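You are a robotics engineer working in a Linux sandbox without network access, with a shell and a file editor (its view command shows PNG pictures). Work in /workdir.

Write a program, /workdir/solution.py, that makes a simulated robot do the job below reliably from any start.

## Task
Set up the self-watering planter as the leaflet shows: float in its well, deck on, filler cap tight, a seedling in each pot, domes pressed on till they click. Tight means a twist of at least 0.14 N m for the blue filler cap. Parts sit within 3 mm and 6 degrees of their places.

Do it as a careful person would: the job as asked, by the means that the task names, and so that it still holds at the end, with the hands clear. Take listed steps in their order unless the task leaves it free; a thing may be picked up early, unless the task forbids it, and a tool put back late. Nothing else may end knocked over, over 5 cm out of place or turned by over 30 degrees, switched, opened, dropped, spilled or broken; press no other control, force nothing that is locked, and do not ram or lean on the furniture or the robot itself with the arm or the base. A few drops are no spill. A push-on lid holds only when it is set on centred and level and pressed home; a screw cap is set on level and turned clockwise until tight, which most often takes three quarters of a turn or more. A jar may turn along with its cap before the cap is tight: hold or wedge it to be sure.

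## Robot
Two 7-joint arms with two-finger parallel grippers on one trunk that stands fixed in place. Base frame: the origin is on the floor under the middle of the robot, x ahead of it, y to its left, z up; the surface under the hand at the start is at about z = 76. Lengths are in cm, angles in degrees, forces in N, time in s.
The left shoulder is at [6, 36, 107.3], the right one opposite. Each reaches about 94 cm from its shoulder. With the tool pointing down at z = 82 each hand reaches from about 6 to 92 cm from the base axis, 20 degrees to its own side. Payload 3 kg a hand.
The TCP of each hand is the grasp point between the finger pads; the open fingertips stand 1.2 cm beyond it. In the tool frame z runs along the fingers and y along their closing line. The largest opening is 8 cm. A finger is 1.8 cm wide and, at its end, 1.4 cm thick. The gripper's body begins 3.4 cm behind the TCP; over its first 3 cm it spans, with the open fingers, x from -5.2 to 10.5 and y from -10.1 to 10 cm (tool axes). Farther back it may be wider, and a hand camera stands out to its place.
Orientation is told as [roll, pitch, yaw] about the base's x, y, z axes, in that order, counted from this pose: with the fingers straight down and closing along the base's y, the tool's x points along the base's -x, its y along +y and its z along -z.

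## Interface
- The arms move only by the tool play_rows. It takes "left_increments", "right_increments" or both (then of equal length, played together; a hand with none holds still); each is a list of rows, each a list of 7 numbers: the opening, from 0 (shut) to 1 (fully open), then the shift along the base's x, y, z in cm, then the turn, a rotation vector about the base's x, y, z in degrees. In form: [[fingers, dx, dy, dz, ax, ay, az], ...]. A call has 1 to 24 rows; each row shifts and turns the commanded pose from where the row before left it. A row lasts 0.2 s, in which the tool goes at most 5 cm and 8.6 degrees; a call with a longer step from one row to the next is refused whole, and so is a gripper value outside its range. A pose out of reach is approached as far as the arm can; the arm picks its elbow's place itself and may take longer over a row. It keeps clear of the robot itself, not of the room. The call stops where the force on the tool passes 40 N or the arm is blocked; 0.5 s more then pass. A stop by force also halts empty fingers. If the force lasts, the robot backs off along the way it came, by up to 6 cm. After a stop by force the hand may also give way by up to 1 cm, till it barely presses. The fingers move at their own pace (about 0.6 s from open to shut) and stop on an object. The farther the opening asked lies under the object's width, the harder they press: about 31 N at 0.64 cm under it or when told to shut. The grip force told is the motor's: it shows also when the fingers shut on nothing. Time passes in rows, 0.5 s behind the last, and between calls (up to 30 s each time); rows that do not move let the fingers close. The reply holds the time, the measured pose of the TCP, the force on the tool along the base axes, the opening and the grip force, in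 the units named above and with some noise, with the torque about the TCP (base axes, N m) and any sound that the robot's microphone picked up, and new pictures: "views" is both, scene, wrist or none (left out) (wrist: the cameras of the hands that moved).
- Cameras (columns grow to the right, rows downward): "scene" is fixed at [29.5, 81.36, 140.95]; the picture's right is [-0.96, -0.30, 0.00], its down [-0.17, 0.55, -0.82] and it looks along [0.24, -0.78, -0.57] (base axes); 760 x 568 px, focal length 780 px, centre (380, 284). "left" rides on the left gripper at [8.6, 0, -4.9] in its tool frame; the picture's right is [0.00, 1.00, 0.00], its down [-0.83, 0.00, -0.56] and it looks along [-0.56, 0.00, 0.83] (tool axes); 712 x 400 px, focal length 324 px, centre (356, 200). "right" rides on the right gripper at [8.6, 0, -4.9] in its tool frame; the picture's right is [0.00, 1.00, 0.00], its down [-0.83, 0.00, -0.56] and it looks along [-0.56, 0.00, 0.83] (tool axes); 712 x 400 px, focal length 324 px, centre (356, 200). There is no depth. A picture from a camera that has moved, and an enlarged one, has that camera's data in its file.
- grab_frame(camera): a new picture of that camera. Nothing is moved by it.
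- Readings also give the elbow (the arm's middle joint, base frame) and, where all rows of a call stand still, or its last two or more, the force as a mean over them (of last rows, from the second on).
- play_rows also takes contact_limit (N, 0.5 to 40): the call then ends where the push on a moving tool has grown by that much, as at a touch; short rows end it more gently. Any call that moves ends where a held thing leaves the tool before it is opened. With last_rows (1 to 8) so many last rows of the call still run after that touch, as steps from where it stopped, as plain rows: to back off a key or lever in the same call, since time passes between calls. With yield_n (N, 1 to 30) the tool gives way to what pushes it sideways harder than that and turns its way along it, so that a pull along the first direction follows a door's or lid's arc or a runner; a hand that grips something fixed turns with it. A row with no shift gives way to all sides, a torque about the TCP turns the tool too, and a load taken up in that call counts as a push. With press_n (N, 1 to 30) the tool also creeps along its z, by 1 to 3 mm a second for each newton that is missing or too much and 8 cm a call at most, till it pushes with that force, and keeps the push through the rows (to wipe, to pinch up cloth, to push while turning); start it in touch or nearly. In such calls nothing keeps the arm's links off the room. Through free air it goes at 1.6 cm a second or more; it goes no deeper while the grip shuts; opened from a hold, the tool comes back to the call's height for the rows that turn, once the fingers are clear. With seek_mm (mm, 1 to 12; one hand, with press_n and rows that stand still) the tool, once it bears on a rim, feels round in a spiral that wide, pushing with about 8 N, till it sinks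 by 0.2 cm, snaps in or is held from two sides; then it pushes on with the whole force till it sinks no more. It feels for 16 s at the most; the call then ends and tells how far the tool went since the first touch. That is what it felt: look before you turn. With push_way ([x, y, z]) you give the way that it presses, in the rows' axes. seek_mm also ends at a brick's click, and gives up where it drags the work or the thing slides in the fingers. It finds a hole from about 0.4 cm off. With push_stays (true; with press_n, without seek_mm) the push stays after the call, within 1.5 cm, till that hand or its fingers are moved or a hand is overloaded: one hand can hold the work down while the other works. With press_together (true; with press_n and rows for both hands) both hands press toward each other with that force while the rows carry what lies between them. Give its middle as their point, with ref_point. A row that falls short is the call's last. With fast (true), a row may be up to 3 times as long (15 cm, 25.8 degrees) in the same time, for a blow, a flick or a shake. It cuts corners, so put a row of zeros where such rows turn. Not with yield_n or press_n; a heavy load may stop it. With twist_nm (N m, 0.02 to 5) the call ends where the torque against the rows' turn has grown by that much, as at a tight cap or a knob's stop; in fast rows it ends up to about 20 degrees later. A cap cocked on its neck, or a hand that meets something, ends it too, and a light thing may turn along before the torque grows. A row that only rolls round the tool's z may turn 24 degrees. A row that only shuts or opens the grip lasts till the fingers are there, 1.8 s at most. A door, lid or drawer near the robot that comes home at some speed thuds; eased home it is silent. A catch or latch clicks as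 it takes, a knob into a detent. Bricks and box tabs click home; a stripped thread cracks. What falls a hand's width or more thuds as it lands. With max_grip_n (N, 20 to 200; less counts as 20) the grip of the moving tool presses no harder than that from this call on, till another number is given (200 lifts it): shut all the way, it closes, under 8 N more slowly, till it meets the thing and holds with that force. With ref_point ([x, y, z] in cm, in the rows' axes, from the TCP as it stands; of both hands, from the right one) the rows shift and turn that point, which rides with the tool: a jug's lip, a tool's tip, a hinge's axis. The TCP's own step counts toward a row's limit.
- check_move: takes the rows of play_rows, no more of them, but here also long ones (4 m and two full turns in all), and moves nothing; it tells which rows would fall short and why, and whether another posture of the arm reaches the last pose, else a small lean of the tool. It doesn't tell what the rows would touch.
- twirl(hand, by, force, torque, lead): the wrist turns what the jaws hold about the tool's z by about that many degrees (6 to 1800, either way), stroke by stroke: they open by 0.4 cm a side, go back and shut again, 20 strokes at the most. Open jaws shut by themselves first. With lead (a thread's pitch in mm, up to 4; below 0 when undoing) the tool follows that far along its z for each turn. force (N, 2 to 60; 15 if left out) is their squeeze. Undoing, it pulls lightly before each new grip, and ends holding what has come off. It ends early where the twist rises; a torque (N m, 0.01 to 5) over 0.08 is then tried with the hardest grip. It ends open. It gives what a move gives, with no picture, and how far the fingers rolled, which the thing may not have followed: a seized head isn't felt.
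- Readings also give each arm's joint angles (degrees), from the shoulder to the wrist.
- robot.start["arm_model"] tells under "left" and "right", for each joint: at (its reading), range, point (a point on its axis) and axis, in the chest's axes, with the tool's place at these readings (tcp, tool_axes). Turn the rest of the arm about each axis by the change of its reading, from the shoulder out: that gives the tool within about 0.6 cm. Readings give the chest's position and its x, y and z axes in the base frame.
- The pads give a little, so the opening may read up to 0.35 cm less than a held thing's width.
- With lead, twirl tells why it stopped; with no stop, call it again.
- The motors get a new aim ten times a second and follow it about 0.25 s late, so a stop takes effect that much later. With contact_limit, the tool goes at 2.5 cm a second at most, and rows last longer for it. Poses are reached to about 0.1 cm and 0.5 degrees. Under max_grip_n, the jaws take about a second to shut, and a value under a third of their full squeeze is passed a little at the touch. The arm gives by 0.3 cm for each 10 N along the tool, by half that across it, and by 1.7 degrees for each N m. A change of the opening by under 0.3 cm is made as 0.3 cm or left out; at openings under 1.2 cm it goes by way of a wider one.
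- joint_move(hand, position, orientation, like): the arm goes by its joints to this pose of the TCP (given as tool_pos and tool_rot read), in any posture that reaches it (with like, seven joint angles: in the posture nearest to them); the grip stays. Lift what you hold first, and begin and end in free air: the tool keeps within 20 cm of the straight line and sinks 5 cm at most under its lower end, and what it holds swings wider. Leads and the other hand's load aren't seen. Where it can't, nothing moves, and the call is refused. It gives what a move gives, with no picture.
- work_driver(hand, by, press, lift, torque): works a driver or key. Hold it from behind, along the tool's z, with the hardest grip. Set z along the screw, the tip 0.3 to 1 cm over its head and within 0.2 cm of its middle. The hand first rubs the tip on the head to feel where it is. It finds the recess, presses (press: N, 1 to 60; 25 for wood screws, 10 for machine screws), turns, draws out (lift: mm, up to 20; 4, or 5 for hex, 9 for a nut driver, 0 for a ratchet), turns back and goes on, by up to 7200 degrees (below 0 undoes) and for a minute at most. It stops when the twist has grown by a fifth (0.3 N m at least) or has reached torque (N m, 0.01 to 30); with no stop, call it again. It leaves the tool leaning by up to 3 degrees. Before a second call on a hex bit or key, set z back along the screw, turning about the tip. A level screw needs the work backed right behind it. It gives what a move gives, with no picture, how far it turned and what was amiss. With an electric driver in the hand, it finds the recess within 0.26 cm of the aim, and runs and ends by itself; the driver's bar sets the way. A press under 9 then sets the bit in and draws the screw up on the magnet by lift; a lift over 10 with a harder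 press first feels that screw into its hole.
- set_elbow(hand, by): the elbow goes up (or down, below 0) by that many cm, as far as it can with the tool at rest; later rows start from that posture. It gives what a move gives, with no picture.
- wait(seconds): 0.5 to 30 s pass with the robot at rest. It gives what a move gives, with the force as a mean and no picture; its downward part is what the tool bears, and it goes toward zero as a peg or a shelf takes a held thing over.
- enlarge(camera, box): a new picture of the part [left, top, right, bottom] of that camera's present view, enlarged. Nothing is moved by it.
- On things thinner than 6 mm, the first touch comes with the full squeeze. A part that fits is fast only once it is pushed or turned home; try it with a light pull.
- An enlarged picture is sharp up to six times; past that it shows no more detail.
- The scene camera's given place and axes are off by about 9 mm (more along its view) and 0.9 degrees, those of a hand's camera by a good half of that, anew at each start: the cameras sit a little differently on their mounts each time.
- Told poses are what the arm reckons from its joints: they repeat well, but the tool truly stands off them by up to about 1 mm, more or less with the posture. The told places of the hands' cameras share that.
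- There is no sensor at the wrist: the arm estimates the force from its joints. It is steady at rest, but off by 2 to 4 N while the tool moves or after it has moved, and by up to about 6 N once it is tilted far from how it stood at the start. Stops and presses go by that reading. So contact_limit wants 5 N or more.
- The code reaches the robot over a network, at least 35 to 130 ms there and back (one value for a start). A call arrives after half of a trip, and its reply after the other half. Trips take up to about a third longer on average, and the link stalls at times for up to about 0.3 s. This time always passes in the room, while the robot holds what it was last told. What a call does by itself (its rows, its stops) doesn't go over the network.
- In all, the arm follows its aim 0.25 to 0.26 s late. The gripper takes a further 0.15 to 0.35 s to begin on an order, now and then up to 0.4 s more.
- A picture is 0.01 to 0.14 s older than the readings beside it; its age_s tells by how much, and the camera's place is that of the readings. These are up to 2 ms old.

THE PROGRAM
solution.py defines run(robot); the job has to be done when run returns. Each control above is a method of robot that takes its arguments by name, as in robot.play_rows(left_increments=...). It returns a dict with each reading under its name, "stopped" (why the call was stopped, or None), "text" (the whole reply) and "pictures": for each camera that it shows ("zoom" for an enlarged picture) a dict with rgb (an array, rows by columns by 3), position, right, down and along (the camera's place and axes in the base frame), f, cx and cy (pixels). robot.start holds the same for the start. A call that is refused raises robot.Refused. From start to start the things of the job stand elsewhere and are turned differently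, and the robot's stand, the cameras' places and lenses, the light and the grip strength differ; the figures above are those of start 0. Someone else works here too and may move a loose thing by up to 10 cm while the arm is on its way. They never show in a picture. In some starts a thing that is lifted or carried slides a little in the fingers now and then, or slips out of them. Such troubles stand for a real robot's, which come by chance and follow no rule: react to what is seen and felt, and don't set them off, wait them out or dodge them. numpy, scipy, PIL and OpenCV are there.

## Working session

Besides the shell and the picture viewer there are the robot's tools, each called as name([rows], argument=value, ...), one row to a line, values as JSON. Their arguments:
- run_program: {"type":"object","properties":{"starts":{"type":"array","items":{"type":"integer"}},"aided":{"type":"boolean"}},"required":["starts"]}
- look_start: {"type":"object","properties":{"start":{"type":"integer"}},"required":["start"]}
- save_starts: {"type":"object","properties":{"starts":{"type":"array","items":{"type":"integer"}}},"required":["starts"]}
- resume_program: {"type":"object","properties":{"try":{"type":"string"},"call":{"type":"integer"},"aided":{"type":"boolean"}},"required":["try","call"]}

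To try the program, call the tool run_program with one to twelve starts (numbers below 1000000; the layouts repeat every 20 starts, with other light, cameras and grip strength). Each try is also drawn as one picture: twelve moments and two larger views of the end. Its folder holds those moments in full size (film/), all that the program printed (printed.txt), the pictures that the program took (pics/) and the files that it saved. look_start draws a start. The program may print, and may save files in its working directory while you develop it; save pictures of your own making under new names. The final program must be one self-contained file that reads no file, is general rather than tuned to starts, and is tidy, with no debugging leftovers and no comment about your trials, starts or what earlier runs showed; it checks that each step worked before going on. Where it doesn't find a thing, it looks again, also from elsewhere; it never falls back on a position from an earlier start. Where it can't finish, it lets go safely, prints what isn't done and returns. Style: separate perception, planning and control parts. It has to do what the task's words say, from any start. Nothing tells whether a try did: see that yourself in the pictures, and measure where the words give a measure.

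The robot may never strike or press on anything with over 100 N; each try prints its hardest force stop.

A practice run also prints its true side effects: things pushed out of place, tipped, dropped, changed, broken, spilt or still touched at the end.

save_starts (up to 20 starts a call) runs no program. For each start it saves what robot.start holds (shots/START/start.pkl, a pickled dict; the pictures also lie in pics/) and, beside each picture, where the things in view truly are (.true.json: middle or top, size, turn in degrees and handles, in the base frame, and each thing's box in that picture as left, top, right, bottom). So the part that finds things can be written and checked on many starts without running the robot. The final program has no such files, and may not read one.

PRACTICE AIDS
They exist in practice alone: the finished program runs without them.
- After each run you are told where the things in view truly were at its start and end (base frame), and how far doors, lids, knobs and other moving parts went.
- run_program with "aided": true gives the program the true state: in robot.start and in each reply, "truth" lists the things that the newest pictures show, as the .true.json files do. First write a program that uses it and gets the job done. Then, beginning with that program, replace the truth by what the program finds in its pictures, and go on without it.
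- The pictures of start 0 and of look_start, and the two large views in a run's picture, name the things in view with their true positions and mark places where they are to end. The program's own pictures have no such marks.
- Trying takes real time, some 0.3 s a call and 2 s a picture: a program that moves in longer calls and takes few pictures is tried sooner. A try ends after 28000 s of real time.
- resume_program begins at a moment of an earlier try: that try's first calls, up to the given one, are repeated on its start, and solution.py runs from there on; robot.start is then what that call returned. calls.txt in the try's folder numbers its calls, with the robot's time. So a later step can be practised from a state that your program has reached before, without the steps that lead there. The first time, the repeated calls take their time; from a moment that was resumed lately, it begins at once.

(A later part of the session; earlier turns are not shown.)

```bash
cd /workdir && cat src/24_search.py src/26_clutter.py src/30_world.py
```

```text
# ======================================================================================================
# Perception: finding things, by trying the ways in which they can rest
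# ======================================================================================================

TABLE_Z, PAD = 76.0, 0.3
SURE, LIKELY = 0.72, 0.46


def axis_rotations(step):
    """Rotations that point a round thing's axis in all directions, about that many degrees apart."""
    rotations = []
    for tilt in np.linspace(0, 180, int(round(180 / step)) + 1):
        for way in np.linspace(0, 360, max(1, int(round(360 / step * np.sin(np.radians(tilt))))), endpoint=False):
            rotations.append(turn(way * EZ) @ turn(tilt * EY))
    return rotations


def level_rotations(yaws):
    return list(turn(np.outer(yaws, EZ)))


class Ground:
    """The height of the table, or of the given things on it, all over the place of work."""

    CELL, LOW, HIGH = 0.25, np.array([10.0, -80.0]), np.array([120.0, 80.0])

    def __init__(self, things=()):
        self.heights = np.full(((self.HIGH - self.LOW) / self.CELL).astype(int), TABLE_Z, np.float32)
        for thing in things:
            shape = thing.shape
            inside = grid(*(np.linspace(a + 0.05, b - 0.05, int((b - a) / 0.2) + 1) for a, b in zip(shape.low, shape.high)))
            points = thing.pose.to_world(inside[shape.distance(inside) < 0.05])
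            np.maximum.at(self.heights, self.cells(points), points[:, 2] + 0.05)

    def cells(self, points):
        index = ((points[..., :2] - self.LOW) / self.CELL).astype(int).clip(0, np.array(self.heights.shape) - 1)
        return index[..., 0], index[..., 1]

    def under(self, points):
        return self.heights[self.cells(points)]

    def rest(self, shape, R, spots):
        """The origins of the shape, so turned, when it is let down with its middle over each spot."""
        skin = (shape.skin - shape.middle) @ R.T
        skin = skin[skin[:, 2] < skin[:, 2].min() + 2.5]
        skin = skin[::len(skin) // 60 + 1]
        z = (self.under(spots[:, None] + 0.93 * skin[:, :2]) - skin[:, 2]).max(axis=1)
        return np.c_[spots, z] - R @ shape.middle


class Search:
    """Looks for one kind of thing in some pictures."""

    def __init__(self, shape, views, ground, others=()):
        self.shape, self.views, self.ground, self.others = shape, views, ground, list(others)

    def scores(self, R, places, tolerance, others=()):
        """Colour and edge scores, from 0 to 1, of the shape at each place."""
        thing = Thing(self.shape, Pose(places[len(places) // 2], R))
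        shifts = places - thing.pose.p
        likeness, shown = sum(view.colour_scores(thing, shifts, tolerance) for view in self.views).swapaxes(0, 1)
        colour = np.prod(0.05 + 0.95 * likeness / (shown + 0.1), axis=0)
        if tolerance > 1:
            return colour, colour
        met, tried = zip(*(view.edge_scores(thing, shifts, tolerance, others) for view in self.views))
        return colour, sum(met) / (sum(tried) + 15)

    def scan(self, rotations, centre, half, tolerance):
        """The best resting pose for each rotation, near that centre, with its score; the best come first."""
        spots = grid(span(half, tolerance), span(half, tolerance)) + centre[:2]
        found = []
        for R in rotations:
            places = self.ground.rest(self.shape, R, spots)
            colour, edges = self.scores(R, places, tolerance)
            score = colour ** 0.3 * edges ** 0.7
            found.append((score.max(), Pose(places[score.argmax()], R)))
        return sorted(found, key=lambda entry: -entry[0])

    def fitted(self, belief, reach=0.45):
        """The thing, fitted to the edges from that belief, with its match and score from 0 to 1."""
        thing = Thing(self.shape, belief.pose)
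        near = [other for other in self.others if other.distance(thing.middle) < 12 + norm(self.shape.high)]
        fit = Fit([thing], self.views, near, [belief]).run(*np.geomspace(reach, 0.12, 4))
        colour, edges = self.scores(thing.pose.R, thing.pose.p[None], 0.15, near)
        thing.match = float(np.sqrt(edges[0] * fit.support()))
        thing.score = float(colour[0] ** 0.2 * thing.match ** 0.8)
        return thing

    def polish(self, pose, tilt, height=0.2):
        return self.fitted(Belief(pose, (1, 1, height), (tilt, tilt, 10)))

    def nudged(self, poses, shifts, tolerance):
        """Of those poses, each under each of the shifts, the one whose edges meet the pictures' best."""
        found = []
        for pose in poses:
            colour, edges = self.scores(pose.R, pose.p + shifts, tolerance, self.others)
            score = colour ** 0.2 * edges ** 0.8
            found.append((score.max(), pose.shifted(shifts[score.argmax()])))
        return max(found, key=lambda entry: entry[0])[1]

    def near(self, pose, tilt, half=0.9, height=0.08):
        """The thing close to that pose, at about the same height."""
        starts = pose, self.nudged([pose], grid(span(half, 0.15), span(half, 0.15), (0,)), 0.15)
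        return max((self.polish(start, tilt, height) for start in starts), key=lambda thing: thing.score)

    def held(self, pose, tool):
        """The thing between the fingers: as expected, or slid and turned about their closing line.

        One picture tells depth poorly, so the thing counts as unmoved unless it shows beside its place.
        """
        def fitted(start, shift, turned, axes=tool.R):
            return self.fitted(Belief(start, shift, (0.1, turned, 0.1 if self.shape.round else 2), axes))

        sight = tool.to_local(pose.to_world(self.shape.middle)) - tool.to_local(self.views[0].eye.p)
        axes = tool.R @ turn(np.degrees(np.arctan2(sight[0], sight[2])) * EY)
        thing = fitted(pose, (0.1, 0.05, 0.004), 0.1, axes) if self.shape.round else fitted(pose, 0.1, 0.1)
        slid, turned = fitted(pose, (0.15, 0.05, 0.1), 0.1), fitted(pose, (0.15, 0.05, 0.1), 4.0)
        if abs((thing.pose.p - pose.p) @ axes[:, 0]) > 0.2 or slid.match > thing.match + 0.1:
            thing = slid
        if turned.match > slid.match + 0.04 and angle_between(turned.pose.axis, pose.axis) > 2.5:
            thing = turned
        if thing.match < 0.75:
            pivot = tool.along(PAD)
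            poses = [pivot @ Pose(R=turn(by * EY)) @ pivot.inverse() @ pose for by in span(40, 4)]
            start = self.nudged(poses, grid(span(1.4, 0.2), (0,), span(1.4, 0.2)) @ tool.R.T, 0.2)
            far = fitted(start, (0.15, 0.05, 0.1), 4.0)
            if far.match > max(thing.match, slid.match) + 0.06:
                return far
        return thing

    def best(self, poses, *tilts):
        return max((self.polish(pose, tilt) for pose in poses for tilt in tilts), key=lambda thing: thing.score)

    def long_thing(self, centre, half, tilts=(0.3,)):
        """The best place for a long thing that stands about level, anywhere near that centre."""
        found = self.scan(level_rotations(np.arange(0, 360, 10)), centre, half, 2.0)
        for count, yaws, reach, tolerance in ((6, span(7.5, 2.5), 2.4, 0.6), (4, span(2, 1), 0.9, 0.3)):
            found = [self.scan(level_rotations(pose.yaw + yaws), pose.to_world(self.shape.middle), reach, tolerance)[0]
                     for _, pose in found[:count]]
            found.sort(key=lambda entry: -entry[0])
        pose = self.best([pose for _, pose in found[:3]], *tilts).pose
        variants = [Pose(R=turn(180 * EZ)), Pose(), Pose(0.45 * EY), Pose(-0.45 * EY)]
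        level = Pose(self.ground.rest(self.shape, turn(pose.yaw * EZ), pose.to_world(self.shape.middle)[None, :2])[0],
                     turn(pose.yaw * EZ))
        return self.best([start @ variant for start in (pose, level) for variant in variants], max(tilts))

    def round_thing(self, centre, half=2.4, again=True):
        """The best pose for a round part near that centre: standing, or else in any way that it can lie."""
        standing = self.polish(self.scan([np.eye(3)], centre, half, 0.3)[0][1], 4)
        if standing.pose.tilt < 6:
            upright = self.polish(Pose(self.ground.rest(self.shape, np.eye(3), standing.middle[None, :2])[0]), 0.03, 0.08)
            standing = upright if upright.score > standing.score - 0.06 else standing
        if standing.score > SURE and standing.pose.tilt < 1:
            return standing
        lying = self.best([pose for _, pose in self.scan(axis_rotations(18)[1:], centre, half, 0.4)[:5]], 12)
        thing = lying if lying.score > standing.score + (0.02 if lying.pose.tilt > 7 else 0.08) else standing
        if again and thing.score > 0.3 and abs(thing.middle - centre)[:2].max() > half - 0.5:
            return max(thing, self.round_thing(thing.middle, half, False), key=lambda thing: thing.score)
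        return thing

    def spots(self, low, high, count):
        """The places where the shape's own colours gather in all pictures, the clearest first."""
        xy = grid(np.arange(low[0], high[0], 0.8), np.arange(low[1], high[1], 0.8))
        points = np.vstack([np.c_[xy, self.ground.under(xy) + z] for z in np.linspace(0.9, self.shape.height - 0.9, 3)])
        name = self.shape.patches[0][0]
        white = [other for other in self.others if other.shape in (TROUGH, LEAFLET) and name == "white line"]
        total, seen = np.zeros(len(points)), np.zeros(len(points))
        for view in self.views:
            level = 1 + int(view.f > 500)
            clear = view.clear_of(view.fingers + white, level)
            scale = view.f * max(-view.eye.axis[2], 0.5) / max(view.eye.p[2] - TABLE_Z - 2, 10)
            blur = max(0.6 * self.shape.radius * scale / 2 ** level, 1)
            here, around = (cv2.GaussianBlur(view.colour(name, level, scale) * clear, (0, 0), n * blur) for n in (1, 3))
            votes = (here - around).clip(0) * (1 - around) ** 4
            row, column, inside = view.cells(points, np.zeros((1, 3)), level)
            inside &= clear[row, column]
            total += (np.log(votes[row, column] + 0.02) * inside)[0]
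            seen += inside[0]
        votes = np.exp((total + np.log(0.02)) / (seen + 1))
        for other in self.others:
            votes[other.distance(points) < (1.5 if other.shape is LEAFLET else 0.3)] = 0
        found = []
        while len(found) < count and votes.max() > 0.03:
            found.append(points[votes.argmax()])
            votes[norm((points - found[-1])[:, :2]) < 3.2] = 0
        return found


def calibrate(things, views, others):
    """Finds how the cameras sit on their mounts, from things that many of their pictures show."""
    def aligned(view, half):
        shifts = grid(span(half, 0.2), span(half, 0.2), span(half, 0.6)) @ view.eye.R.T
        return shifts[np.argmax(sum(view.edge_scores(thing, shifts, 0.2, others, 200)[0] for thing in things))]

    views = [view for view in views if sum(len(view.outline(thing, others)[0]) for thing in things) > 130 * len(things)]
    fit = Fit(things, views, others, [Belief(thing.pose, (0.5, 0.5, 0.15), (0.5, 0.5, 3)) for thing in things], {view.camera for view in views})
    for half in (1.3, 0.6):
        fit.shifts = np.array([aligned(view, half) for view in views]).reshape(-1, 3)
        fit.run(0.3)
    return fit.run(0.25, 0.2, 0.15, 0.1, 0.1).support()


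def clearest_views(views, point, others, count):
    """Those of the pictures that show the surroundings of that point best."""
    around = point + grid((-1.5, 1.5), (-1.5, 1.5), (0, 1.5))
    merits = [view.shows(around, others).mean() ** 2 * min(view.scale(point), 30) ** 0.5 for view in views]
    return [views[i] for i in np.argsort(merits)[::-1][:count] if merits[i] > 0.5]


# ======================================================================================================
# Perception: things that are no part of the job
# ======================================================================================================

class Clutter:
    """The room that other things may take up: what the pictures don't show to be in front of a known surface."""

    CELL, LOW, SIZE = 1.5, np.array([33.0, -78.0, TABLE_Z + 1.0]), np.array([54, 105, 32])

    def __init__(self):
        self.points = self.LOW + self.CELL * grid(*map(np.arange, self.SIZE))
        self.seen, self.bare = np.zeros((2, len(self.points)), np.float32)
        self.explained = np.zeros(len(self.points), bool)
        self.distances, self.open_table = np.full(self.SIZE, 99.0), np.zeros(self.SIZE[:2], bool)

    def add(self, view, known):
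        large = [thing for thing in known if not thing.shape.round]
        backdrop = np.maximum.reduce([view.colour(name, 1) for name in ("pale", "green")]) * ~view.clear_of(large, 1)
        bare = cv2.erode(np.uint8(backdrop + view.colour("wood", 1) > 0.4), np.ones((5, 5), np.uint8))
        row, column, inside = (a[0] for a in view.cells(self.points, np.zeros((1, 3)), 1))
        inside &= view.clear_of(view.fingers + [thing for thing in known if thing.shape.round], 1)[row, column]
        for thing in large:
            behind = inside & ~view.clear_of([thing], 1)[row, column]
            inside[behind] = ~thing.hides(self.points[behind], view.eye.p)
        self.seen += inside
        self.bare += inside * bare[row, column]

    def conclude(self, known):
        """Keeps the suspect room that is joined to the table and not over a known thing; unseen room is like that under it."""
        for thing in known:
            points = self.points if thing.shape is LEAFLET else self.points * [1, 1, 0] + thing.middle * EZ
            self.explained |= thing.distance(points) < (0.5 if thing.shape is BOARD else 2.2)
        seen, bare, explained = (a.reshape(self.SIZE) for a in (self.seen, self.bare, self.explained))
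        unrefuted = bare < 0.05 * seen + 0.1
        labels = ndimage.label(unrefuted & (seen > 2) & ~explained, np.ones((3, 3, 3)))[0]
        taken = np.isin(labels, labels[..., 0]) & (labels > 0)
        for level in range(1, self.SIZE[2]):
            stout = ndimage.binary_opening(taken[..., level - 1], np.ones((2, 2)))
            taken[..., level] |= stout & (unrefuted & (seen <= 2))[..., level]
        self.open_table = (bare[..., 0] > 0.6 * seen[..., 0]) & (seen[..., 0] > 1)
        if taken.any():
            self.distances = self.CELL * (ndimage.distance_transform_edt(~taken) - ndimage.distance_transform_edt(taken) + taken)

    def cells(self, points):
        return tuple(np.moveaxis(np.rint((points - self.LOW) / self.CELL).astype(int).clip(0, self.SIZE - 1), -1, 0))

    def distance(self, points):
        return np.maximum(self.distances[self.cells(points)], self.LOW[0] - points[..., 0])

    def is_open(self, points):
        """Whether the table was seen to be bare at those points."""
        return self.open_table[self.cells(points)[:2]] & (points[..., 0] > self.LOW[0])


# ======================================================================================================
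# Perception: what is known of the table, kept up to date from new pictures
# ======================================================================================================

COUNTS = {FLOAT: 1, CAP: 1, POT: 3, PLUG: 3, DOME: 3}
STAND = Shape("deck's stand", (-9, -3.1, -1.2), (9, 3.1, 0))


class Seat:
    """Where a part belongs on another (its base), how far above that the two first meet, and how far it then goes in."""

    def __init__(self, shape, base, offset, entry, travel=0.0):
        self.shape, self.base, self.offset, self.entry, self.travel = shape, base, offset, entry, travel

    @property
    def pose(self):
        return self.base.pose @ self.offset

    @property
    def up(self):
        return self.base.pose.axis

    def depth(self, thing):
        return -self.pose.to_local(thing.pose.p)[2]

    def holds(self, thing, within=0.3, tilt=5.0):
        """Whether the thing sits here."""
        pose = self.pose.along(-np.clip(self.depth(thing), 0, self.travel))
        angle = angle_between(pose.axis, thing.pose.axis) if self.shape.round else pose.off(thing.pose)[1]
        return thing.shape is self.shape and norm(thing.middle - pose.to_world(self.shape.middle)) < within and angle < tilt


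class World:
    """The known things, and those of them that belong to the planter by now (fitted)."""

    def __init__(self):
        self.things, self.fitted, self.level = [], [], None
        self.clutter = Clutter()

    def of(self, *shapes):
        return [thing for thing in self.things if thing.shape in shapes]

    def one(self, shape):
        return self.of(shape)[0]

    def loose(self, *shapes):
        return [thing for thing in self.of(*shapes) if thing not in self.fitted]

    def others(self, *things):
        return [other for other in self.things if other not in things and other.shape is not BOARD]

    def missing(self):
        return [shape for shape, count in COUNTS.items() if len(self.of(shape)) < count]

    def ground(self, without=None):
        bearers = self.of(BOARD, STAND, TROUGH, DECK) + [thing for thing in self.fitted if thing.shape.round]
        return Ground([thing for thing in bearers if thing is not without])

    def stands_firm(self, trough):
        """Whether the trough is level, and borne wherever something will be pressed onto it."""
        under = Ground(self.of(BOARD)).under(trough.pose.to_world(rectangle(12.5, 1.6, 0)[0]))
        return trough.pose.tilt < 2 and np.ptp(under) < 0.3

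    def is_on_planter(self, thing):
        return np.all(abs(self.one(TROUGH).pose.to_local(thing.middle)[:2]) < TROUGH.HALF)

    def seats(self, shape):
        trough, deck = self.one(TROUGH), self.one(DECK)
        pots = [pot for pot in self.of(POT) if pot in self.fitted]
        pots.sort(key=lambda pot: deck.pose.to_local(pot.pose.p)[0])
        places = {FLOAT: [(trough, TROUGH.WELL_X, 0.8, 2.6)],
                  DECK: [(trough, 0, 5.3, 1.1)],
                  CAP: [(deck, DECK.NECK_X, 1.55, 0.57, 0.6)],
                  POT: [(deck, x, -2.5, 3.0) for x in DECK.HOLES_X],
                  PLUG: [(pot, 0, 0.4, 3.6) for pot in pots],
                  DOME: [(pot, 0, 4.1, 2.9, 0.1) for pot in pots]}
        return [Seat(shape, base, Pose([x, 0, z]), *lengths) for base, x, z, *lengths in places[shape]]

    def search(self, thing, views):
        return Search(thing.shape, views, self.ground(thing), self.others(thing))

    def shift(self, thing, pose):
        """Gives the thing a new pose; the whole planter goes along with a part of it."""
        before = thing.pose
        thing.move_to(pose)
        if thing in self.fitted:
            for other in self.fitted:
                if other is not thing:
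                    other.pose = thing.pose @ before.inverse() @ other.pose

    def find_large(self, board, views, close_views):
        """Finds deck, trough and leaflet around the board, and calibrates the cameras on the first two."""
        clear, stand = clearest_views(views, board.middle, [], 6), Ground([board])
        stand.heights -= STAND.low[2]
        deck = Search(DECK, clear, stand).long_thing(board.middle, 24)
        calibrate([deck], views + close_views, [])
        trough = Search(TROUGH, clear, Ground([board])).long_thing(board.middle, 24, (0.3, 4))
        if min(deck.score, trough.score) < 0.3 or calibrate([deck, trough], views + close_views, [deck, trough]) < 0.6:
            raise Trouble("the trough and the deck don't show clearly")
        board = Search(BOARD, views, Ground(), [deck, trough]).long_thing(board.middle, 2)
        leaflet = Search(LEAFLET, views[::2], Ground(), [deck, trough]).long_thing(board.middle, 36)
        self.things, self.fitted = [board, deck, trough] + [leaflet] * (leaflet.score > 0.25), [trough]
        self.level = trough.pose.p[2]

    def find_parts(self, shape, views, centre, half):
        """Adds the missing parts of that kind that show around the centre; returns the places of doubtful ones."""
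        def distinct(things):
            kept = []
            for thing in sorted(things, key=lambda thing: -thing.score):
                if all(norm(thing.middle - other.middle) > 1.4 * shape.radius for other in kept + self.of(shape)):
                    kept.append(thing)
            return kept

        wanted, others, ground, found = COUNTS[shape] - len(self.of(shape)), self.others(), self.ground(), []
        for spot in Search(shape, views, ground, others).spots(centre[:2] - half, centre[:2] + half, wanted + 4):
            clear = clearest_views(views, spot, others, 5)
            if clear and sum(thing.score > 0.65 for thing in distinct(found)) < wanted:
                found.append(Search(shape, clear, ground, others).round_thing(spot))
        found = distinct(found)
        self.things += [thing for thing in found[:wanted] if thing.score > LIKELY]
        return [thing.middle for thing in found if 0.25 < thing.score <= LIKELY]

    def find_again(self, thing, views):
        """Finds the trough or the deck within a hand's width of where it was."""
        ground = Ground(self.of(BOARD))
        if thing.shape is DECK:
            ground.heights[:] = thing.pose.p[2]
        grounds = [ground] + [self.ground(thing)] * (thing not in self.fitted)
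        found = max((Search(thing.shape, views, ground, self.loose(*COUNTS)).long_thing(thing.middle, 14, (0.3, 4))
                     for ground in grounds), key=lambda found: found.score)
        if found.score < LIKELY:
            raise Lost(thing, f"the {thing.name} is not to be found")
        self.shift(thing, found.pose)

    def refit(self, thing, views):
        """Brings the place of a thing up to date."""
        search, standing = self.search(thing, views), thing.pose.tilt < 1.5 or thing in self.fitted
        found = search.near(thing.pose, 0.03 if standing else 5, height=0.08 if standing else 0.2)
        if thing in self.loose(*COUNTS) and found.score < (SURE if standing else 0.6):
            found = max(found, search.round_thing(thing.middle), key=lambda found: found.score)
        if found.score < LIKELY:
            raise Lost(thing, f"the {thing.name} is no longer where it was seen")
        self.shift(thing, found.pose)

    def refit_planter(self, views):
        """Brings the planter's place up to date. It slides about, but keeps its height and its tilt."""
        trough = self.one(TROUGH)
        whole = Assembly(self.fitted, mute=(FLOAT, CAP, PLUG, DOME))
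        found = Search(whole, views, None, self.others(*self.fitted)).near(trough.pose.at_height(self.level), 0.03, height=0.02)
        if found.match < 0.45:
            raise Lost(trough, "the planter is no longer where it was seen")
        self.shift(trough, found.pose)

    def refit_base(self, base, view):
        """Corrects the planter's place from a close picture of that part of it."""
        found = self.search(base, [view]).fitted(Belief(base.pose, (0.1, 0.1, 0.01), (0.03, 0.03, 0.05)), 0.2)
        if found.match > 0.4:
            self.shift(base, found.pose)

    def seen_in(self, seat, thing, views):
        """Whether the pictures show the thing in that seat; if so, it belongs to the planter from now on."""
        def best(shift, tilt, reach):
            starts = [seat.pose.along(-depth) for depth in np.arange(0, seat.travel + 0.1, 0.3)]
            return max((search.fitted(Belief(start, shift, tilt), reach) for start in starts), key=lambda found: found.match)

        search = self.search(thing, views)
        seated, free = best(0.05, 0.3, 0.2), best(0.5, 5, 0.6)
        if seated.score < 0.35 or free.match > seated.match + 0.12 and not seat.holds(free):
            return False
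        self.admit(thing, seat, seat.depth(seated))
        return True

    def admit(self, thing, seat, depth):
        thing.pose = seat.pose.along(-np.clip(depth, 0, seat.travel))
        self.things += [thing] * (thing not in self.things)
        self.fitted += [thing] * (thing not in self.fitted)

    def find_seated(self, shape, views):
        """Looks whether a missing part sits in one of its seats."""
        for seat in self.seats(shape):
            if seat.base in self.fitted and shape in self.missing() and not any(map(seat.holds, self.of(shape))):
                self.seen_in(seat, Thing(shape, seat.pose), views)

    def gone(self, view, *but):
        """The loose parts that the picture should show plainly, but doesn't."""
        gone = []
        for thing in self.loose(*COUNTS):
            if thing not in but and view.scale(thing.middle) > 9 and view.shows(thing.skin, self.others(thing)).mean() > 0.9:
                if self.search(thing, [view]).near(thing.pose, 2, 0.6).score < 0.35:
                    gone.append(thing)
        return gone
```

```bash
cd /workdir && cat src/40_kinematics.py src/42_hand.py src/44_planner.py src/60_arm.py
```

```text
# ======================================================================================================
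# Planning: the arm's reach
# ======================================================================================================

class Kinematics:
    """One arm's joints, from the model that the robot tells. Works on many poses at once."""

    def __init__(self, hand, start):
        model = start["arm_model"][hand]
        chest = Pose(start["chest position"], np.array(start["chest axes"]).T)
        self.side = SIDE[hand]
        self.rest = np.array(model["at"])
        self.limits = np.array(model["range"])
        self.points = chest.to_world(model["point"])
        self.axes = unit(np.array(model["axis"]) @ chest.R.T)
        self.tool = chest @ Pose(model["tcp"], Rotation.from_matrix(np.array(model["tool_axes"]).T).as_matrix())

    def forward(self, q):
        """TCP places and rotations, and the joints' points and axes, for joint angles (n, 7)."""
        R, t = np.tile(np.eye(3), (len(q), 1, 1)), np.zeros((len(q), 3))
        points, axes = [], []
        for j in range(7):
            points.append(R @ self.points[j] + t)
            axes.append(R @ self.axes[j])
            R = R @ turn((q[:, j:j + 1] - self.rest[j]) * self.axes[j])
            t = points[-1] - R @ self.points[j]
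        return R @ self.tool.p + t, R @ self.tool.R, np.stack(points, 1), np.stack(axes, 1)

    def coordinates(self, p, R):
        """Tool poses as rows of place, swing from straight down, and yaw counted within the wrist's range."""
        lean = swing(-EZ, R[..., 2])
        level = turn(-lean) @ R
        yaw = np.degrees(np.arctan2(-level[..., 1, 0], -level[..., 0, 0]))
        out = p - self.points[0]
        middle = np.degrees(np.arctan2(out[..., 1], out[..., 0])) + self.side * self.limits[6].mean()
        return np.concatenate([p, lean, (middle + wrap(yaw - middle))[..., None]], axis=-1)

    @staticmethod
    def poses(coordinates):
        return coordinates[..., :3], turn(coordinates[..., 3:6]) @ turn(coordinates[..., 6:] * EZ) @ TOOL_DOWN

    def solve(self, p, R):
        """Joint angles for tool poses, followed from the rest posture, and the degrees left to the nearest limit."""
        q = np.tile(self.rest, (len(p), 1))
        first, last = self.coordinates(self.tool.p, self.tool.R), self.coordinates(p, R)
        for share in np.r_[np.linspace(0, 1, 15)[1:], np.ones(5)]:
            aim_p, aim_R = self.poses(first + share * (last - first))
            now_p, now_R, points, axes = self.forward(q)
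            miss = np.c_[(aim_p - now_p) / 30, np.radians(turn_vector(aim_R @ now_R.transpose(0, 2, 1)))]
            J = np.concatenate([np.cross(axes, now_p[:, None] - points) / 30, axes], axis=2)
            step = J @ np.linalg.solve(J.transpose(0, 2, 1) @ J + 2e-3 * np.eye(6), miss[..., None])
            q = q + np.degrees(np.clip(step[..., 0], -0.6, 0.6))
        room = np.minimum(q - self.limits[:, 0], self.limits[:, 1] - q).min(axis=1)
        room = np.minimum.reduce([room, q[:, 3] - 38, 125 - abs(q[:, 4]), q[:, 5] + 5])
        return q, np.where(norm(miss) < 0.01, room, -90.0)

    def reaches(self, pose, room=4.0):
        return self.solve(pose.p[None], pose.R[None])[1][0] > room

    def between(self, a, b, step, turn_step, eased=False):
        """The tool poses after a, up to b, no farther apart than the given steps; eased, they start and end slowly."""
        first, last = self.coordinates(a.p, a.R), self.coordinates(b.p, b.R)
        change = last - first
        turning = norm([norm(change[3:6]), change[6]]) * (1 + 0.3 * (norm(change[3:6]) > 5))
        for n in itertools.count(1):
            sizes = np.minimum(0.3 * np.minimum(np.arange(1, n + 1), np.arange(n, 0, -1)), 1) if eased else np.ones(n)
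            if sizes.sum() >= max(norm(change[:3]) / step, turning / turn_step):
                shares = np.cumsum(sizes) / sizes.sum()
                return [Pose(p, R) for p, R in zip(*self.poses(first + shares[:, None] * change))]


# ======================================================================================================
# Planning: the hand, and the ways to hold each part
# ======================================================================================================

TIP = box_skin((-0.9, 0, -0.6), (0.9, 1.45, 1.2), 0.5)
ROOT = box_skin((-1.05, 0, -3.4), (1.05, 1.45, -0.6), 0.75)
ROOT[:, 1] += np.interp(ROOT[:, 2], (-2.4, -0.6), (1.15, 0))
BODY = np.vstack([box_skin((-2.1, -10.2, -10), (2.1, 10.2, -3.4), 1.4),
                  box_skin((-5.2, -1.9, -8.2), (-2.8, 1.9, -4.5), 1.3),
                  box_skin((7, -1.6, -8.8), (11, 1.6, -4.3), 1.3),
                  line((2.5, 0, -8.5), (8, 0, -5), 1.0)[0],
                  box_skin((-3.2, -9, -15), (3.2, 9, -10.5), 2.3),
                  *(circle(4.8, z, gap=1.5)[0] for z in (-11, -15, -19))])
ARM_RADIUS = 6.0


def hand_points(opening):
    """Groups of points over the hand, in the tool frame, each with the gap that it should keep."""
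    def both(finger):
        return np.vstack([(finger + opening / 2 * EY) * [1, side, 1] for side in (1, -1)])
    return [(both(TIP), 0.3), (both(ROOT), 0.5), (BODY, 1.2)]


class Grips:
    """The tool poses, in a part's own frame, in which it can be held, and how much each is to be avoided."""

    def __init__(self, width, pads, yaws=(0,), leans=range(-170, 181, 10), spare=1.6, frame=Pose()):
        self.width, self.opening, self.release = width, width + spare, width + 0.6 * spare
        self.poses, self.costs = [], []
        for (*pad, cost), yaw, lean in itertools.product(pads, yaws, leans):
            self.poses.append(frame @ Pose(pad, tool_rotation(yaw, lean)).along(-PAD))
            self.costs.append(cost)


GRIPS = {
    FLOAT: Grips(0.8, [(0, 0, 5.2, 0), (0.6, 0, 5.2, 2), (-0.6, 0, 5.2, 2)], spare=2.2),
    CAP: Grips(3.3, [(0, 0, 1.08, 0), (0, 0, 1.42, 1.5), (0, 0, 0.75, 0), (0, 0, 0.42, 0), (0, 0, 0.08, 1.5)]),
    POT: Grips(4.7, [(0, 0, 3.5, 0), (0, 0, 4.2, 0.5), (0, 0, 4.5, 4)]),
    PLUG: Grips(3.3, [(0, 0, 4.0, 0), (0, 0, 4.68, 0.5), (0, 0, 5.0, 4)]),
    DOME: Grips(4.75, [(0, 0, 1.9, 0), (0, 0, 2.4, 0.5), (0, 0, 1.3, 0.5)]),
    DECK: Grips(2.2, [(0.8, 0, 0.25, 0), (0.8, 0, 1.03, 5)], yaws=(90, -90), leans=(0,), spare=2.2),
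    TROUGH: Grips(0.95, [(0, 3.25, 5.0, 0), (0, -3.25, 5.0, 0)], yaws=(0, 180), leans=(0,), spare=1.8),
}
END_TO_END = {POT: Grips(4.0, [(2.0, 0, 1.55, 0)], yaws=(90, -90), leans=(0,), frame=Pose(R=turn(-90 * EY)))}

# The tilt at which each part lies on its side, and one from which it safely falls back onto its foot.
LYING = {FLOAT: 90, CAP: 90, POT: 79, PLUG: 84, DOME: 89}
RIGHTING = {FLOAT: 12, CAP: 28, POT: 16, PLUG: 12, DOME: 24}


def spins(pose, shape, step=15):
    """The poses that are all the same for that shape; the first has its y level."""
    if not shape.round:
        return [pose]
    way = np.degrees(np.arctan2(pose.axis[1], pose.axis[0])) if pose.tilt > 3 else 0.0
    first = Pose(pose.p, turn(way * EZ) @ turn(pose.tilt * EY)).aligned(pose.axis)
    return [first @ Pose(R=R) for R in level_rotations(np.arange(0, 360, step))]


# ======================================================================================================
# Planning: grasps, places and paths
# ======================================================================================================

class Transfer:
    """A plan: that arm takes that thing with the tool at grip (one of grips, in the thing's frame) to goal."""

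    def __init__(self, cost, arm, thing, grips, grip, goal):
        self.cost, self.arm, self.thing, self.grips, self.grip, self.goal = cost, arm, thing, grips, grip, goal


class Planner:
    """Judges tool poses against what is known of the table. Costs are infinite for what can't be done."""

    def __init__(self, world):
        self.world = world
        self.shunned = []

    def shun(self, arm, pose):
        """Notes a tool pose with which that arm had no luck."""
        self.shunned.append((arm, pose))

    def crowding(self, points, wanted, things):
        """The cost of sets of points (n, m, 3) coming nearer than wanted to the table or to those things."""
        def cost(gap):
            return np.where(gap < 0.3 * wanted, 1e3, (2 - gap / wanted).clip(0) ** 2)

        total = cost(points[..., 2].min(axis=1) - TABLE_Z)
        low, high = points.min(axis=1) - 2 * wanted, points.max(axis=1) + 2 * wanted
        for thing in things:
            skin = thing.skin
            near = np.all((low < skin.max(axis=0)) & (high > skin.min(axis=0)), axis=1)
            if near.any():
                total[near] += cost(thing.distance(points[near]).min(axis=1))
        return total

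    def judge(self, arm, poses, opening, ignore=(), carrying=False, caution=1.0):
        """The cost of the arm's standing at each of the poses; caution widens the gaps that the fingers keep."""
        p, R = np.array([pose.p for pose in poses]), np.array([pose.R for pose in poses])
        costs = np.full(len(poses), np.inf)
        index = np.flatnonzero((R[:, 2, 2] < -0.4) & (abs(R[:, 2, 1]) < 0.6))
        if not len(index):
            return costs
        q, room = arm.kinematics.solve(p[index], R[index])
        index, q, room = index[room > 3], q[room > 3], room[room > 3]
        if not len(index):
            return costs
        p, R = p[index], R[index]
        things = [thing for thing in self.world.things if thing not in ignore and thing is not arm.load]
        groups = [(points, min(wanted * caution, 1.5)) for points, wanted in hand_points(opening)]
        if carrying and arm.load:
            groups.append((arm.hold.to_world(arm.load.shape.skin), 1.0))
        cost = (20 - room).clip(0) / 8
        for points, wanted in groups:
            points = np.float32(points @ R.transpose(0, 2, 1) + p[:, None])
            cost += self.crowding(points, wanted, things) + self.intrusion(self.world.clutter.distance(points))
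        joints = arm.kinematics.forward(q)[2]
        links = np.stack([joints[:, 6], *(joints[:, 5] + s * (joints[:, 3] - joints[:, 5]) for s in (0, 0.2, 0.4, 0.6))], 1)
        gaps = np.min([links[..., 2] - TABLE_Z, *(thing.distance(links) for thing in things)], axis=0) - ARM_RADIUS
        cost += np.where(gaps.min(axis=1) < 0.5, 1e3, (4 - gaps.min(axis=1)).clip(0))
        cost += self.intrusion(self.world.clutter.distance(links) - ARM_RADIUS - 2)
        costs[index] = np.where(cost < 1e3, cost, np.inf)
        return costs

    @staticmethod
    def intrusion(gaps):
        """The cost of coming near the clutter. It stays finite, as the clutter's outline is only a bound."""
        return np.interp(gaps.min(axis=1), (-6, -1.5, 0, 1.5, 3, 4.5), (30, 14, 8, 3, 0.7, 0)) + 4 * (1.5 - gaps).clip(0, 4).mean(axis=1)

    @staticmethod
    def awkwardness(arm, poses):
        """A slight cost for leaning the tool, turning it far, and reaching across to the other side."""
        c = arm.kinematics.coordinates(np.array([pose.p for pose in poses]), np.array([pose.R for pose in poses]))
        return (norm(c[:, 3:6]) / 22) ** 2 + (c[:, 6] / 110) ** 2 + 0.06 * (8 - SIDE[arm.hand] * c[:, 1]).clip(0)

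    def stances(self, arm, poses, opening, ignore=()):
        costs = self.judge(arm, poses, opening, ignore) + self.awkwardness(arm, poses)
        for i, (who, bad) in itertools.product(np.flatnonzero(np.isfinite(costs)), self.shunned):
            if who is arm and norm(poses[i].p - bad.p) < 2:
                costs[i] += max(30 - poses[i].off(bad)[1], 0) / 3
        return costs

    def transfers(self, arm, thing, goals):
        """The best ways for that arm to bring the thing to one of the goals; end to end only if nothing else will do."""
        plans = self.transfers_by(arm, thing, goals, GRIPS[thing.shape])
        if not plans and thing.shape in END_TO_END:
            return self.transfers_by(arm, thing, goals, END_TO_END[thing.shape])
        return plans

    def transfers_by(self, arm, thing, goals, grips):
        starts = spins(thing.pose, thing.shape)
        picks = self.stances(arm, [start @ grip for grip in grips.poses for start in starts], grips.opening)
        picks = picks.reshape(len(grips.poses), -1) + np.array(grips.costs)[:, None]
        usable = np.flatnonzero(np.isfinite(picks.min(axis=1)))
        if not len(usable) or not goals:
            return []
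        ends = [end for goal in goals for end in spins(goal, thing.shape, 180 if goal.tilt > 8 else 15 if len(goals) == 1 else 30)]
        puts = self.stances(arm, [end @ grips.poses[i] for i in usable for end in ends], grips.release, [thing])
        plans = []
        for i, put in zip(usable, puts.reshape(len(usable), -1) + [3 * (end.tilt > 8) for end in ends]):
            for j in np.argsort(picks[i])[:3]:
                grip = thing.pose.inverse() @ starts[j] @ grips.poses[i]
                plans.append(Transfer(picks[i, j] + put.min(), arm, thing, grips, grip, ends[put.argmin()]))
        return [plan for plan in plans if np.isfinite(plan.cost)]

    def endings(self, arm, goals):
        """The poses, out of the goals, in which the arm can set down what it holds; the best come first."""
        if not goals:
            return []
        ends = [end for goal in goals for end in spins(goal, arm.load.shape)]
        tools = [end @ arm.hold.inverse() for end in ends]
        costs = self.stances(arm, tools, arm.grips.release)
        costs += [tool.off(arm.pose)[1] / 300 + 3 * (end.tilt > 8) for tool, end in zip(tools, ends)]
        return [ends[i] for i in np.argsort(costs) if np.isfinite(costs[i])]

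    def free_spots(self, thing, count):
        """Places on the bare table or board, with room around them, not far from the thing."""
        world, ground = self.world, self.world.ground()
        xy = grid(span(24, 2), span(36, 2)) + world.one(BOARD).middle[:2] - [12, 0]
        around = np.c_[xy, ground.under(xy)][:, None] + np.vstack([circle(r, 0, gap=2)[0] for r in (2, 4.5)])
        level = np.all(abs(ground.under(around) - around[..., 2]) < 0.2, axis=1)
        bare = np.all(world.clutter.is_open(around) | (world.one(BOARD).distance(around) < 0.2), axis=1)
        above = np.c_[xy, ground.under(xy) + 2.5]
        room = np.min([world.clutter.distance(above), *(other.distance(above) for other in world.others(thing))], axis=0)
        merit = room.clip(max=9) - 0.06 * norm(xy - thing.middle[:2]) - 0.15 * abs(xy[:, 0] - 54)
        merit[~(level & bare & (room > 4))] = -np.inf
        spots = []
        while len(spots) < count and np.isfinite(merit.max()):
            spots.append(xy[merit.argmax()])
            merit[norm(xy - spots[-1]) < 9] = -np.inf
        return np.reshape(spots, (-1, 2))

    def rests(self, thing, lying=False):
        """Poses in which to leave the thing on a free spot: so that it stands, or lying with its top toward the robot."""
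        ground, spots = self.world.ground(), self.free_spots(thing, 2 if lying else 3)
        if lying:
            rotations = [turn(way * EZ) @ turn(LYING[thing.shape] * EY) for way in (130, 180, 230)]
        else:
            rotations = [np.eye(3), *(turn(way * EZ) @ turn(RIGHTING[thing.shape] * EY) for way in range(0, 360, 45))]
        return [Pose(p, R) for R in rotations if len(spots) for p in ground.rest(thing.shape, R, spots)]

    def firm_places(self, trough):
        """Poses near the trough's own in which it stands level and wholly on the board; the nearest come first."""
        board, found = self.world.one(BOARD), []
        base, outside = rectangle(13.0, 3.0, 0, 3.0)[0], rectangle(13.5, 3.7, 2.5, 1.0)[0]
        places = np.c_[grid(span(12, 1), span(12, 1)) + trough.pose.p[:2]]
        places = np.c_[places, np.full(len(places), board.pose.p[2] + BOARD.THICKNESS)]
        for yaw in span(90, 5):
            R = turn((trough.pose.yaw + yaw) * EZ)
            fits = np.all(board.distance(places[:, None] + base @ R.T - 0.5 * EZ) < 0, axis=1)
            points = places[fits, None] + outside @ R.T
            room = np.min([other.distance(points).min(axis=1, initial=9) for other in self.world.others(trough)], axis=0)
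            found += [(norm(p - trough.pose.p) + abs(yaw) / 8 + 3 * max(2.5 - gap, 0), Pose(p, R))
                      for p, gap in zip(places[fits], room) if gap > 0.8]
        return [pose for _, pose in sorted(found, key=lambda entry: entry[0])]

    def routes(self, arm, goal, opening):
        """Ways from where the arm is to that pose, as lists of waypoints; the best come first."""
        start, found = arm.pose, []
        top, middle = max(start.p[2], goal.p[2]), (start.p + goal.p) / 2
        ways = [[goal]] + [[start.at_height(top + up), goal.at_height(top + up), goal] for up in (0, 3, 6, 10, 15)]
        for back, up in itertools.product((10, 20), (3, 10)):
            via = arm.kinematics.between(start, goal, 999, max(start.off(goal)[1], 1) / 4)
            via = Pose([max(middle[0] - back, 42), middle[1], top + up], via[len(via) // 2 - 1].R)
            ways.append([start.at_height(top + up), via, goal.at_height(top + up), goal])
        ends = self.judge(arm, [start, goal], opening, carrying=True, caution=4)
        for way in ways:
            poses = [pose for a, b in zip([start] + way, way) for pose in arm.kinematics.between(a, b, 2.0, 10)]
            costs = self.judge(arm, poses, opening, carrying=True, caution=4)
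            for end, cost in zip((start, goal), ends):
                near = np.array([pose.off(end) for pose in poses]) < (4, 12)
                costs[near.all(axis=1) & np.isinf(costs) & np.isinf(cost)] = 0
            found.append((costs.max() + 0.05 * costs.sum() + 0.04 * len(poses), way))
            if costs.max() < 0.5:
                break
        return [way for cost, way in sorted(found, key=lambda entry: entry[0]) if np.isfinite(cost)]

    def viewpoints(self, arm, point, distance, used=()):
        """Tool poses from which the hand's camera sees that point, unlike the used ones; the best come first."""
        poses = [arm.aimed(point, yaw, lean, distance) for yaw in span(120, 20) for lean in (-22, -10, 2, 14)]
        costs = self.judge(arm, poses, arm.opening, carrying=True, caution=5) + self.awkwardness(arm, poses)
        around, things = point + grid((-1.5, 1.5), (-1.5, 1.5), (1.0,)), self.world.others(arm.load)
        things = [thing for thing in things if thing.distance(point) > 1]
        for i in np.flatnonzero(np.isfinite(costs)):
            eye = (poses[i] @ arm.eye).p
            costs[i] += 6 * np.any([np.zeros(4), *(thing.hides(around, eye) for thing in things)], axis=0).mean()
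            costs[i] += sum(max(35 - angle_between(eye - point, view.eye.p - point), 0) / 5 for view in used)
        return [poses[i] for i in np.argsort(costs) if np.isfinite(costs[i])]


# ======================================================================================================
# Control: one arm, its gripper and its camera
# ======================================================================================================

class Arm:
    """Sends rows to one arm and keeps its readings. What it holds (load) rides with it, at hold in the tool frame."""

    GRIP_N, MOST_ROWS = 20, 24

    def __init__(self, robot, hand):
        self.robot, self.hand = robot, hand
        self.kinematics, self.camera = Kinematics(hand, robot.start), Camera()
        self.load = self.hold = self.grips = None
        self.snaps, self.leaning = 0, False
        self.read(robot.start)
        self.order = min(self.opening, 8.0)
        self.lens = View(self.camera, robot.start["pictures"][hand], self.pose, self.opening)
        self.eye = self.pose.inverse() @ self.lens.told
        self.home = Pose([38, 48 * SIDE[hand], 108], TOOL_DOWN)

    def read(self, reply):
        R = Rotation.from_euler("xyz", reply[f"{self.hand}_tool_rot"], degrees=True).as_matrix()
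        self.pose = Pose(reply[f"{self.hand}_tool_pos"], R @ TOOL_DOWN)
        self.opening = reply[f"{self.hand}_opening"]
        self.force = np.array(reply[f"{self.hand}_contact_force"])
        self.joints = np.array(reply[f"{self.hand}_joint angles"])
        if self.load:
            self.load.pose = self.pose @ self.hold

    def call(self, control, **arguments):
        try:
            reply = getattr(self.robot, control)(**arguments)
        except self.robot.Refused as refusal:
            raise Trouble(f"{control} was refused: {refusal}") from refusal
        self.read(reply)
        self.snaps += "snap" in str(reply.get("heard"))
        return reply

    def rows(self, poses):
        return [[self.order / 8, *map(float, b.p - a.p), *map(float, turn_vector(b.R @ a.R.T))]
                for a, b in zip([self.pose] + poses, poses)]

    def play(self, poses, **options):
        """Moves through the poses, a row for each; returns the last reply."""
        rows = self.rows(poses)
        for first in range(0, len(rows), self.MOST_ROWS):
            reply = self.call("play_rows", **{f"{self.hand}_increments": rows[first:first + self.MOST_ROWS]}, **options)
            was_leaning, self.leaning = self.leaning, "leant on" in reply["text"]
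            if self.leaning and not was_leaning:
                raise Trouble(f"the {self.hand} arm brushed against something")
            if reply["stopped"]:
                break
        if self.load and reply["stopped"]:
            self.call("wait", seconds=1.0)
        if self.load and self.opening < self.grips.width / 2 - 0.1:
            load, self.load = self.load, None
            raise Lost(load, f"the {load.name} slipped out of the fingers")
        return reply

    def path(self, waypoints, step, turn_step, eased=False):
        return [pose for a, b in zip([self.pose] + waypoints, waypoints)
                for pose in self.kinematics.between(a, b, step, turn_step, eased)]

    def can_follow(self, waypoints):
        """Asks the robot whether it reaches all along that way from its present posture."""
        rows = self.rows(self.path(waypoints, 40, 50))
        try:
            return "every row is in reach" in self.robot.check_move(**{f"{self.hand}_increments": rows})["text"]
        except self.robot.Refused:
            return False

    def follow(self, waypoints, step=4.8):
        """Moves through free air. After a push the arm aims deeper than it stands, so a miss is made up for."""
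        goal = waypoints[-1]
        reply = self.play(self.path(waypoints, step, 8.3, eased=True) + [goal])
        if not reply["stopped"] and 0.4 < self.pose.off(goal)[0] < 2.5:
            reply = self.play(self.path([goal], step, 8.3) + [goal])
        if reply["stopped"] or self.pose.off(goal)[0] > 1.0:
            raise Trouble(f"the {self.hand} arm did not get where it should: {reply['stopped'] or 'it fell short'}")

    def usual_joints(self):
        return self.kinematics.solve(self.pose.p[None], self.pose.R[None])[0][0]

    def wound_up(self, by):
        """Whether a joint stands that far from the posture that the plans reckon with."""
        return abs(self.joints - self.usual_joints()).max() > by

    def unwind(self):
        orientation = Rotation.from_matrix(self.pose.R @ TOOL_DOWN).as_euler("xyz", degrees=True)
        self.call("joint_move", hand=self.hand, position=self.pose.p.tolist(), orientation=orientation.tolist(),
                  like=self.usual_joints().tolist())

    def settle(self, pose):
        """Goes to a pose close by, and corrects what is left."""
        self.follow([pose], 2.0)
        for _ in range(2):
            if np.any(np.greater(self.pose.off(pose), (0.025, 0.15))):
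                self.follow([pose])

    def feel(self, *stages, limit=6.0):
        """Moves through (pose, cm a row) stages till the tool touches something; returns the reply."""
        poses = [self.pose]
        for pose, step in stages:
            poses += self.kinematics.between(poses[-1], pose, step, 3.0)
        return self.play(poses[1:], contact_limit=limit)

    def press(self, force, rows=6, **options):
        return self.play([self.pose] * rows, press_n=force, **options)

    def twirl(self, by, torque, pitch):
        """Turns what lies between the fingers; returns whether it came to bear that torque."""
        reply = self.call("twirl", hand=self.hand, by=by, force=25, torque=torque, lead=pitch)
        self.order = self.opening
        return "torque asked" in reply["text"]

    def open_to(self, opening):
        self.order = opening
        self.play([self.pose] * 2, max_grip_n=self.GRIP_N)

    def aimed(self, point, yaw, lean, distance):
        """The tool pose at which the camera looks at the point from that distance."""
        R = tool_rotation(yaw, lean)
        return Pose(point - R @ self.eye.along(distance).p, R)

    def look(self, points=None):
        """A picture of all that the camera sees, or an enlarged one of the given points."""
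        if points is None:
            reply = self.robot.grab_frame(camera=self.hand)
        else:
            size = self.lens.size
            pixels = self.lens.pixels((self.pose @ self.eye @ self.camera.mount).to_local(points)).clip(0, size)
            half = size / 2 * np.clip(np.max(np.ptp(pixels, axis=0) / size) * 1.1, 1 / 6, 0.995)
            centre = np.clip((pixels.min(axis=0) + pixels.max(axis=0)) / 2, half, size - half)
            reply = self.robot.enlarge(camera=self.hand, box=[*map(float, centre - half), *map(float, centre + half)])
        return View(self.camera, next(iter(reply["pictures"].values())), self.pose, self.opening)
```

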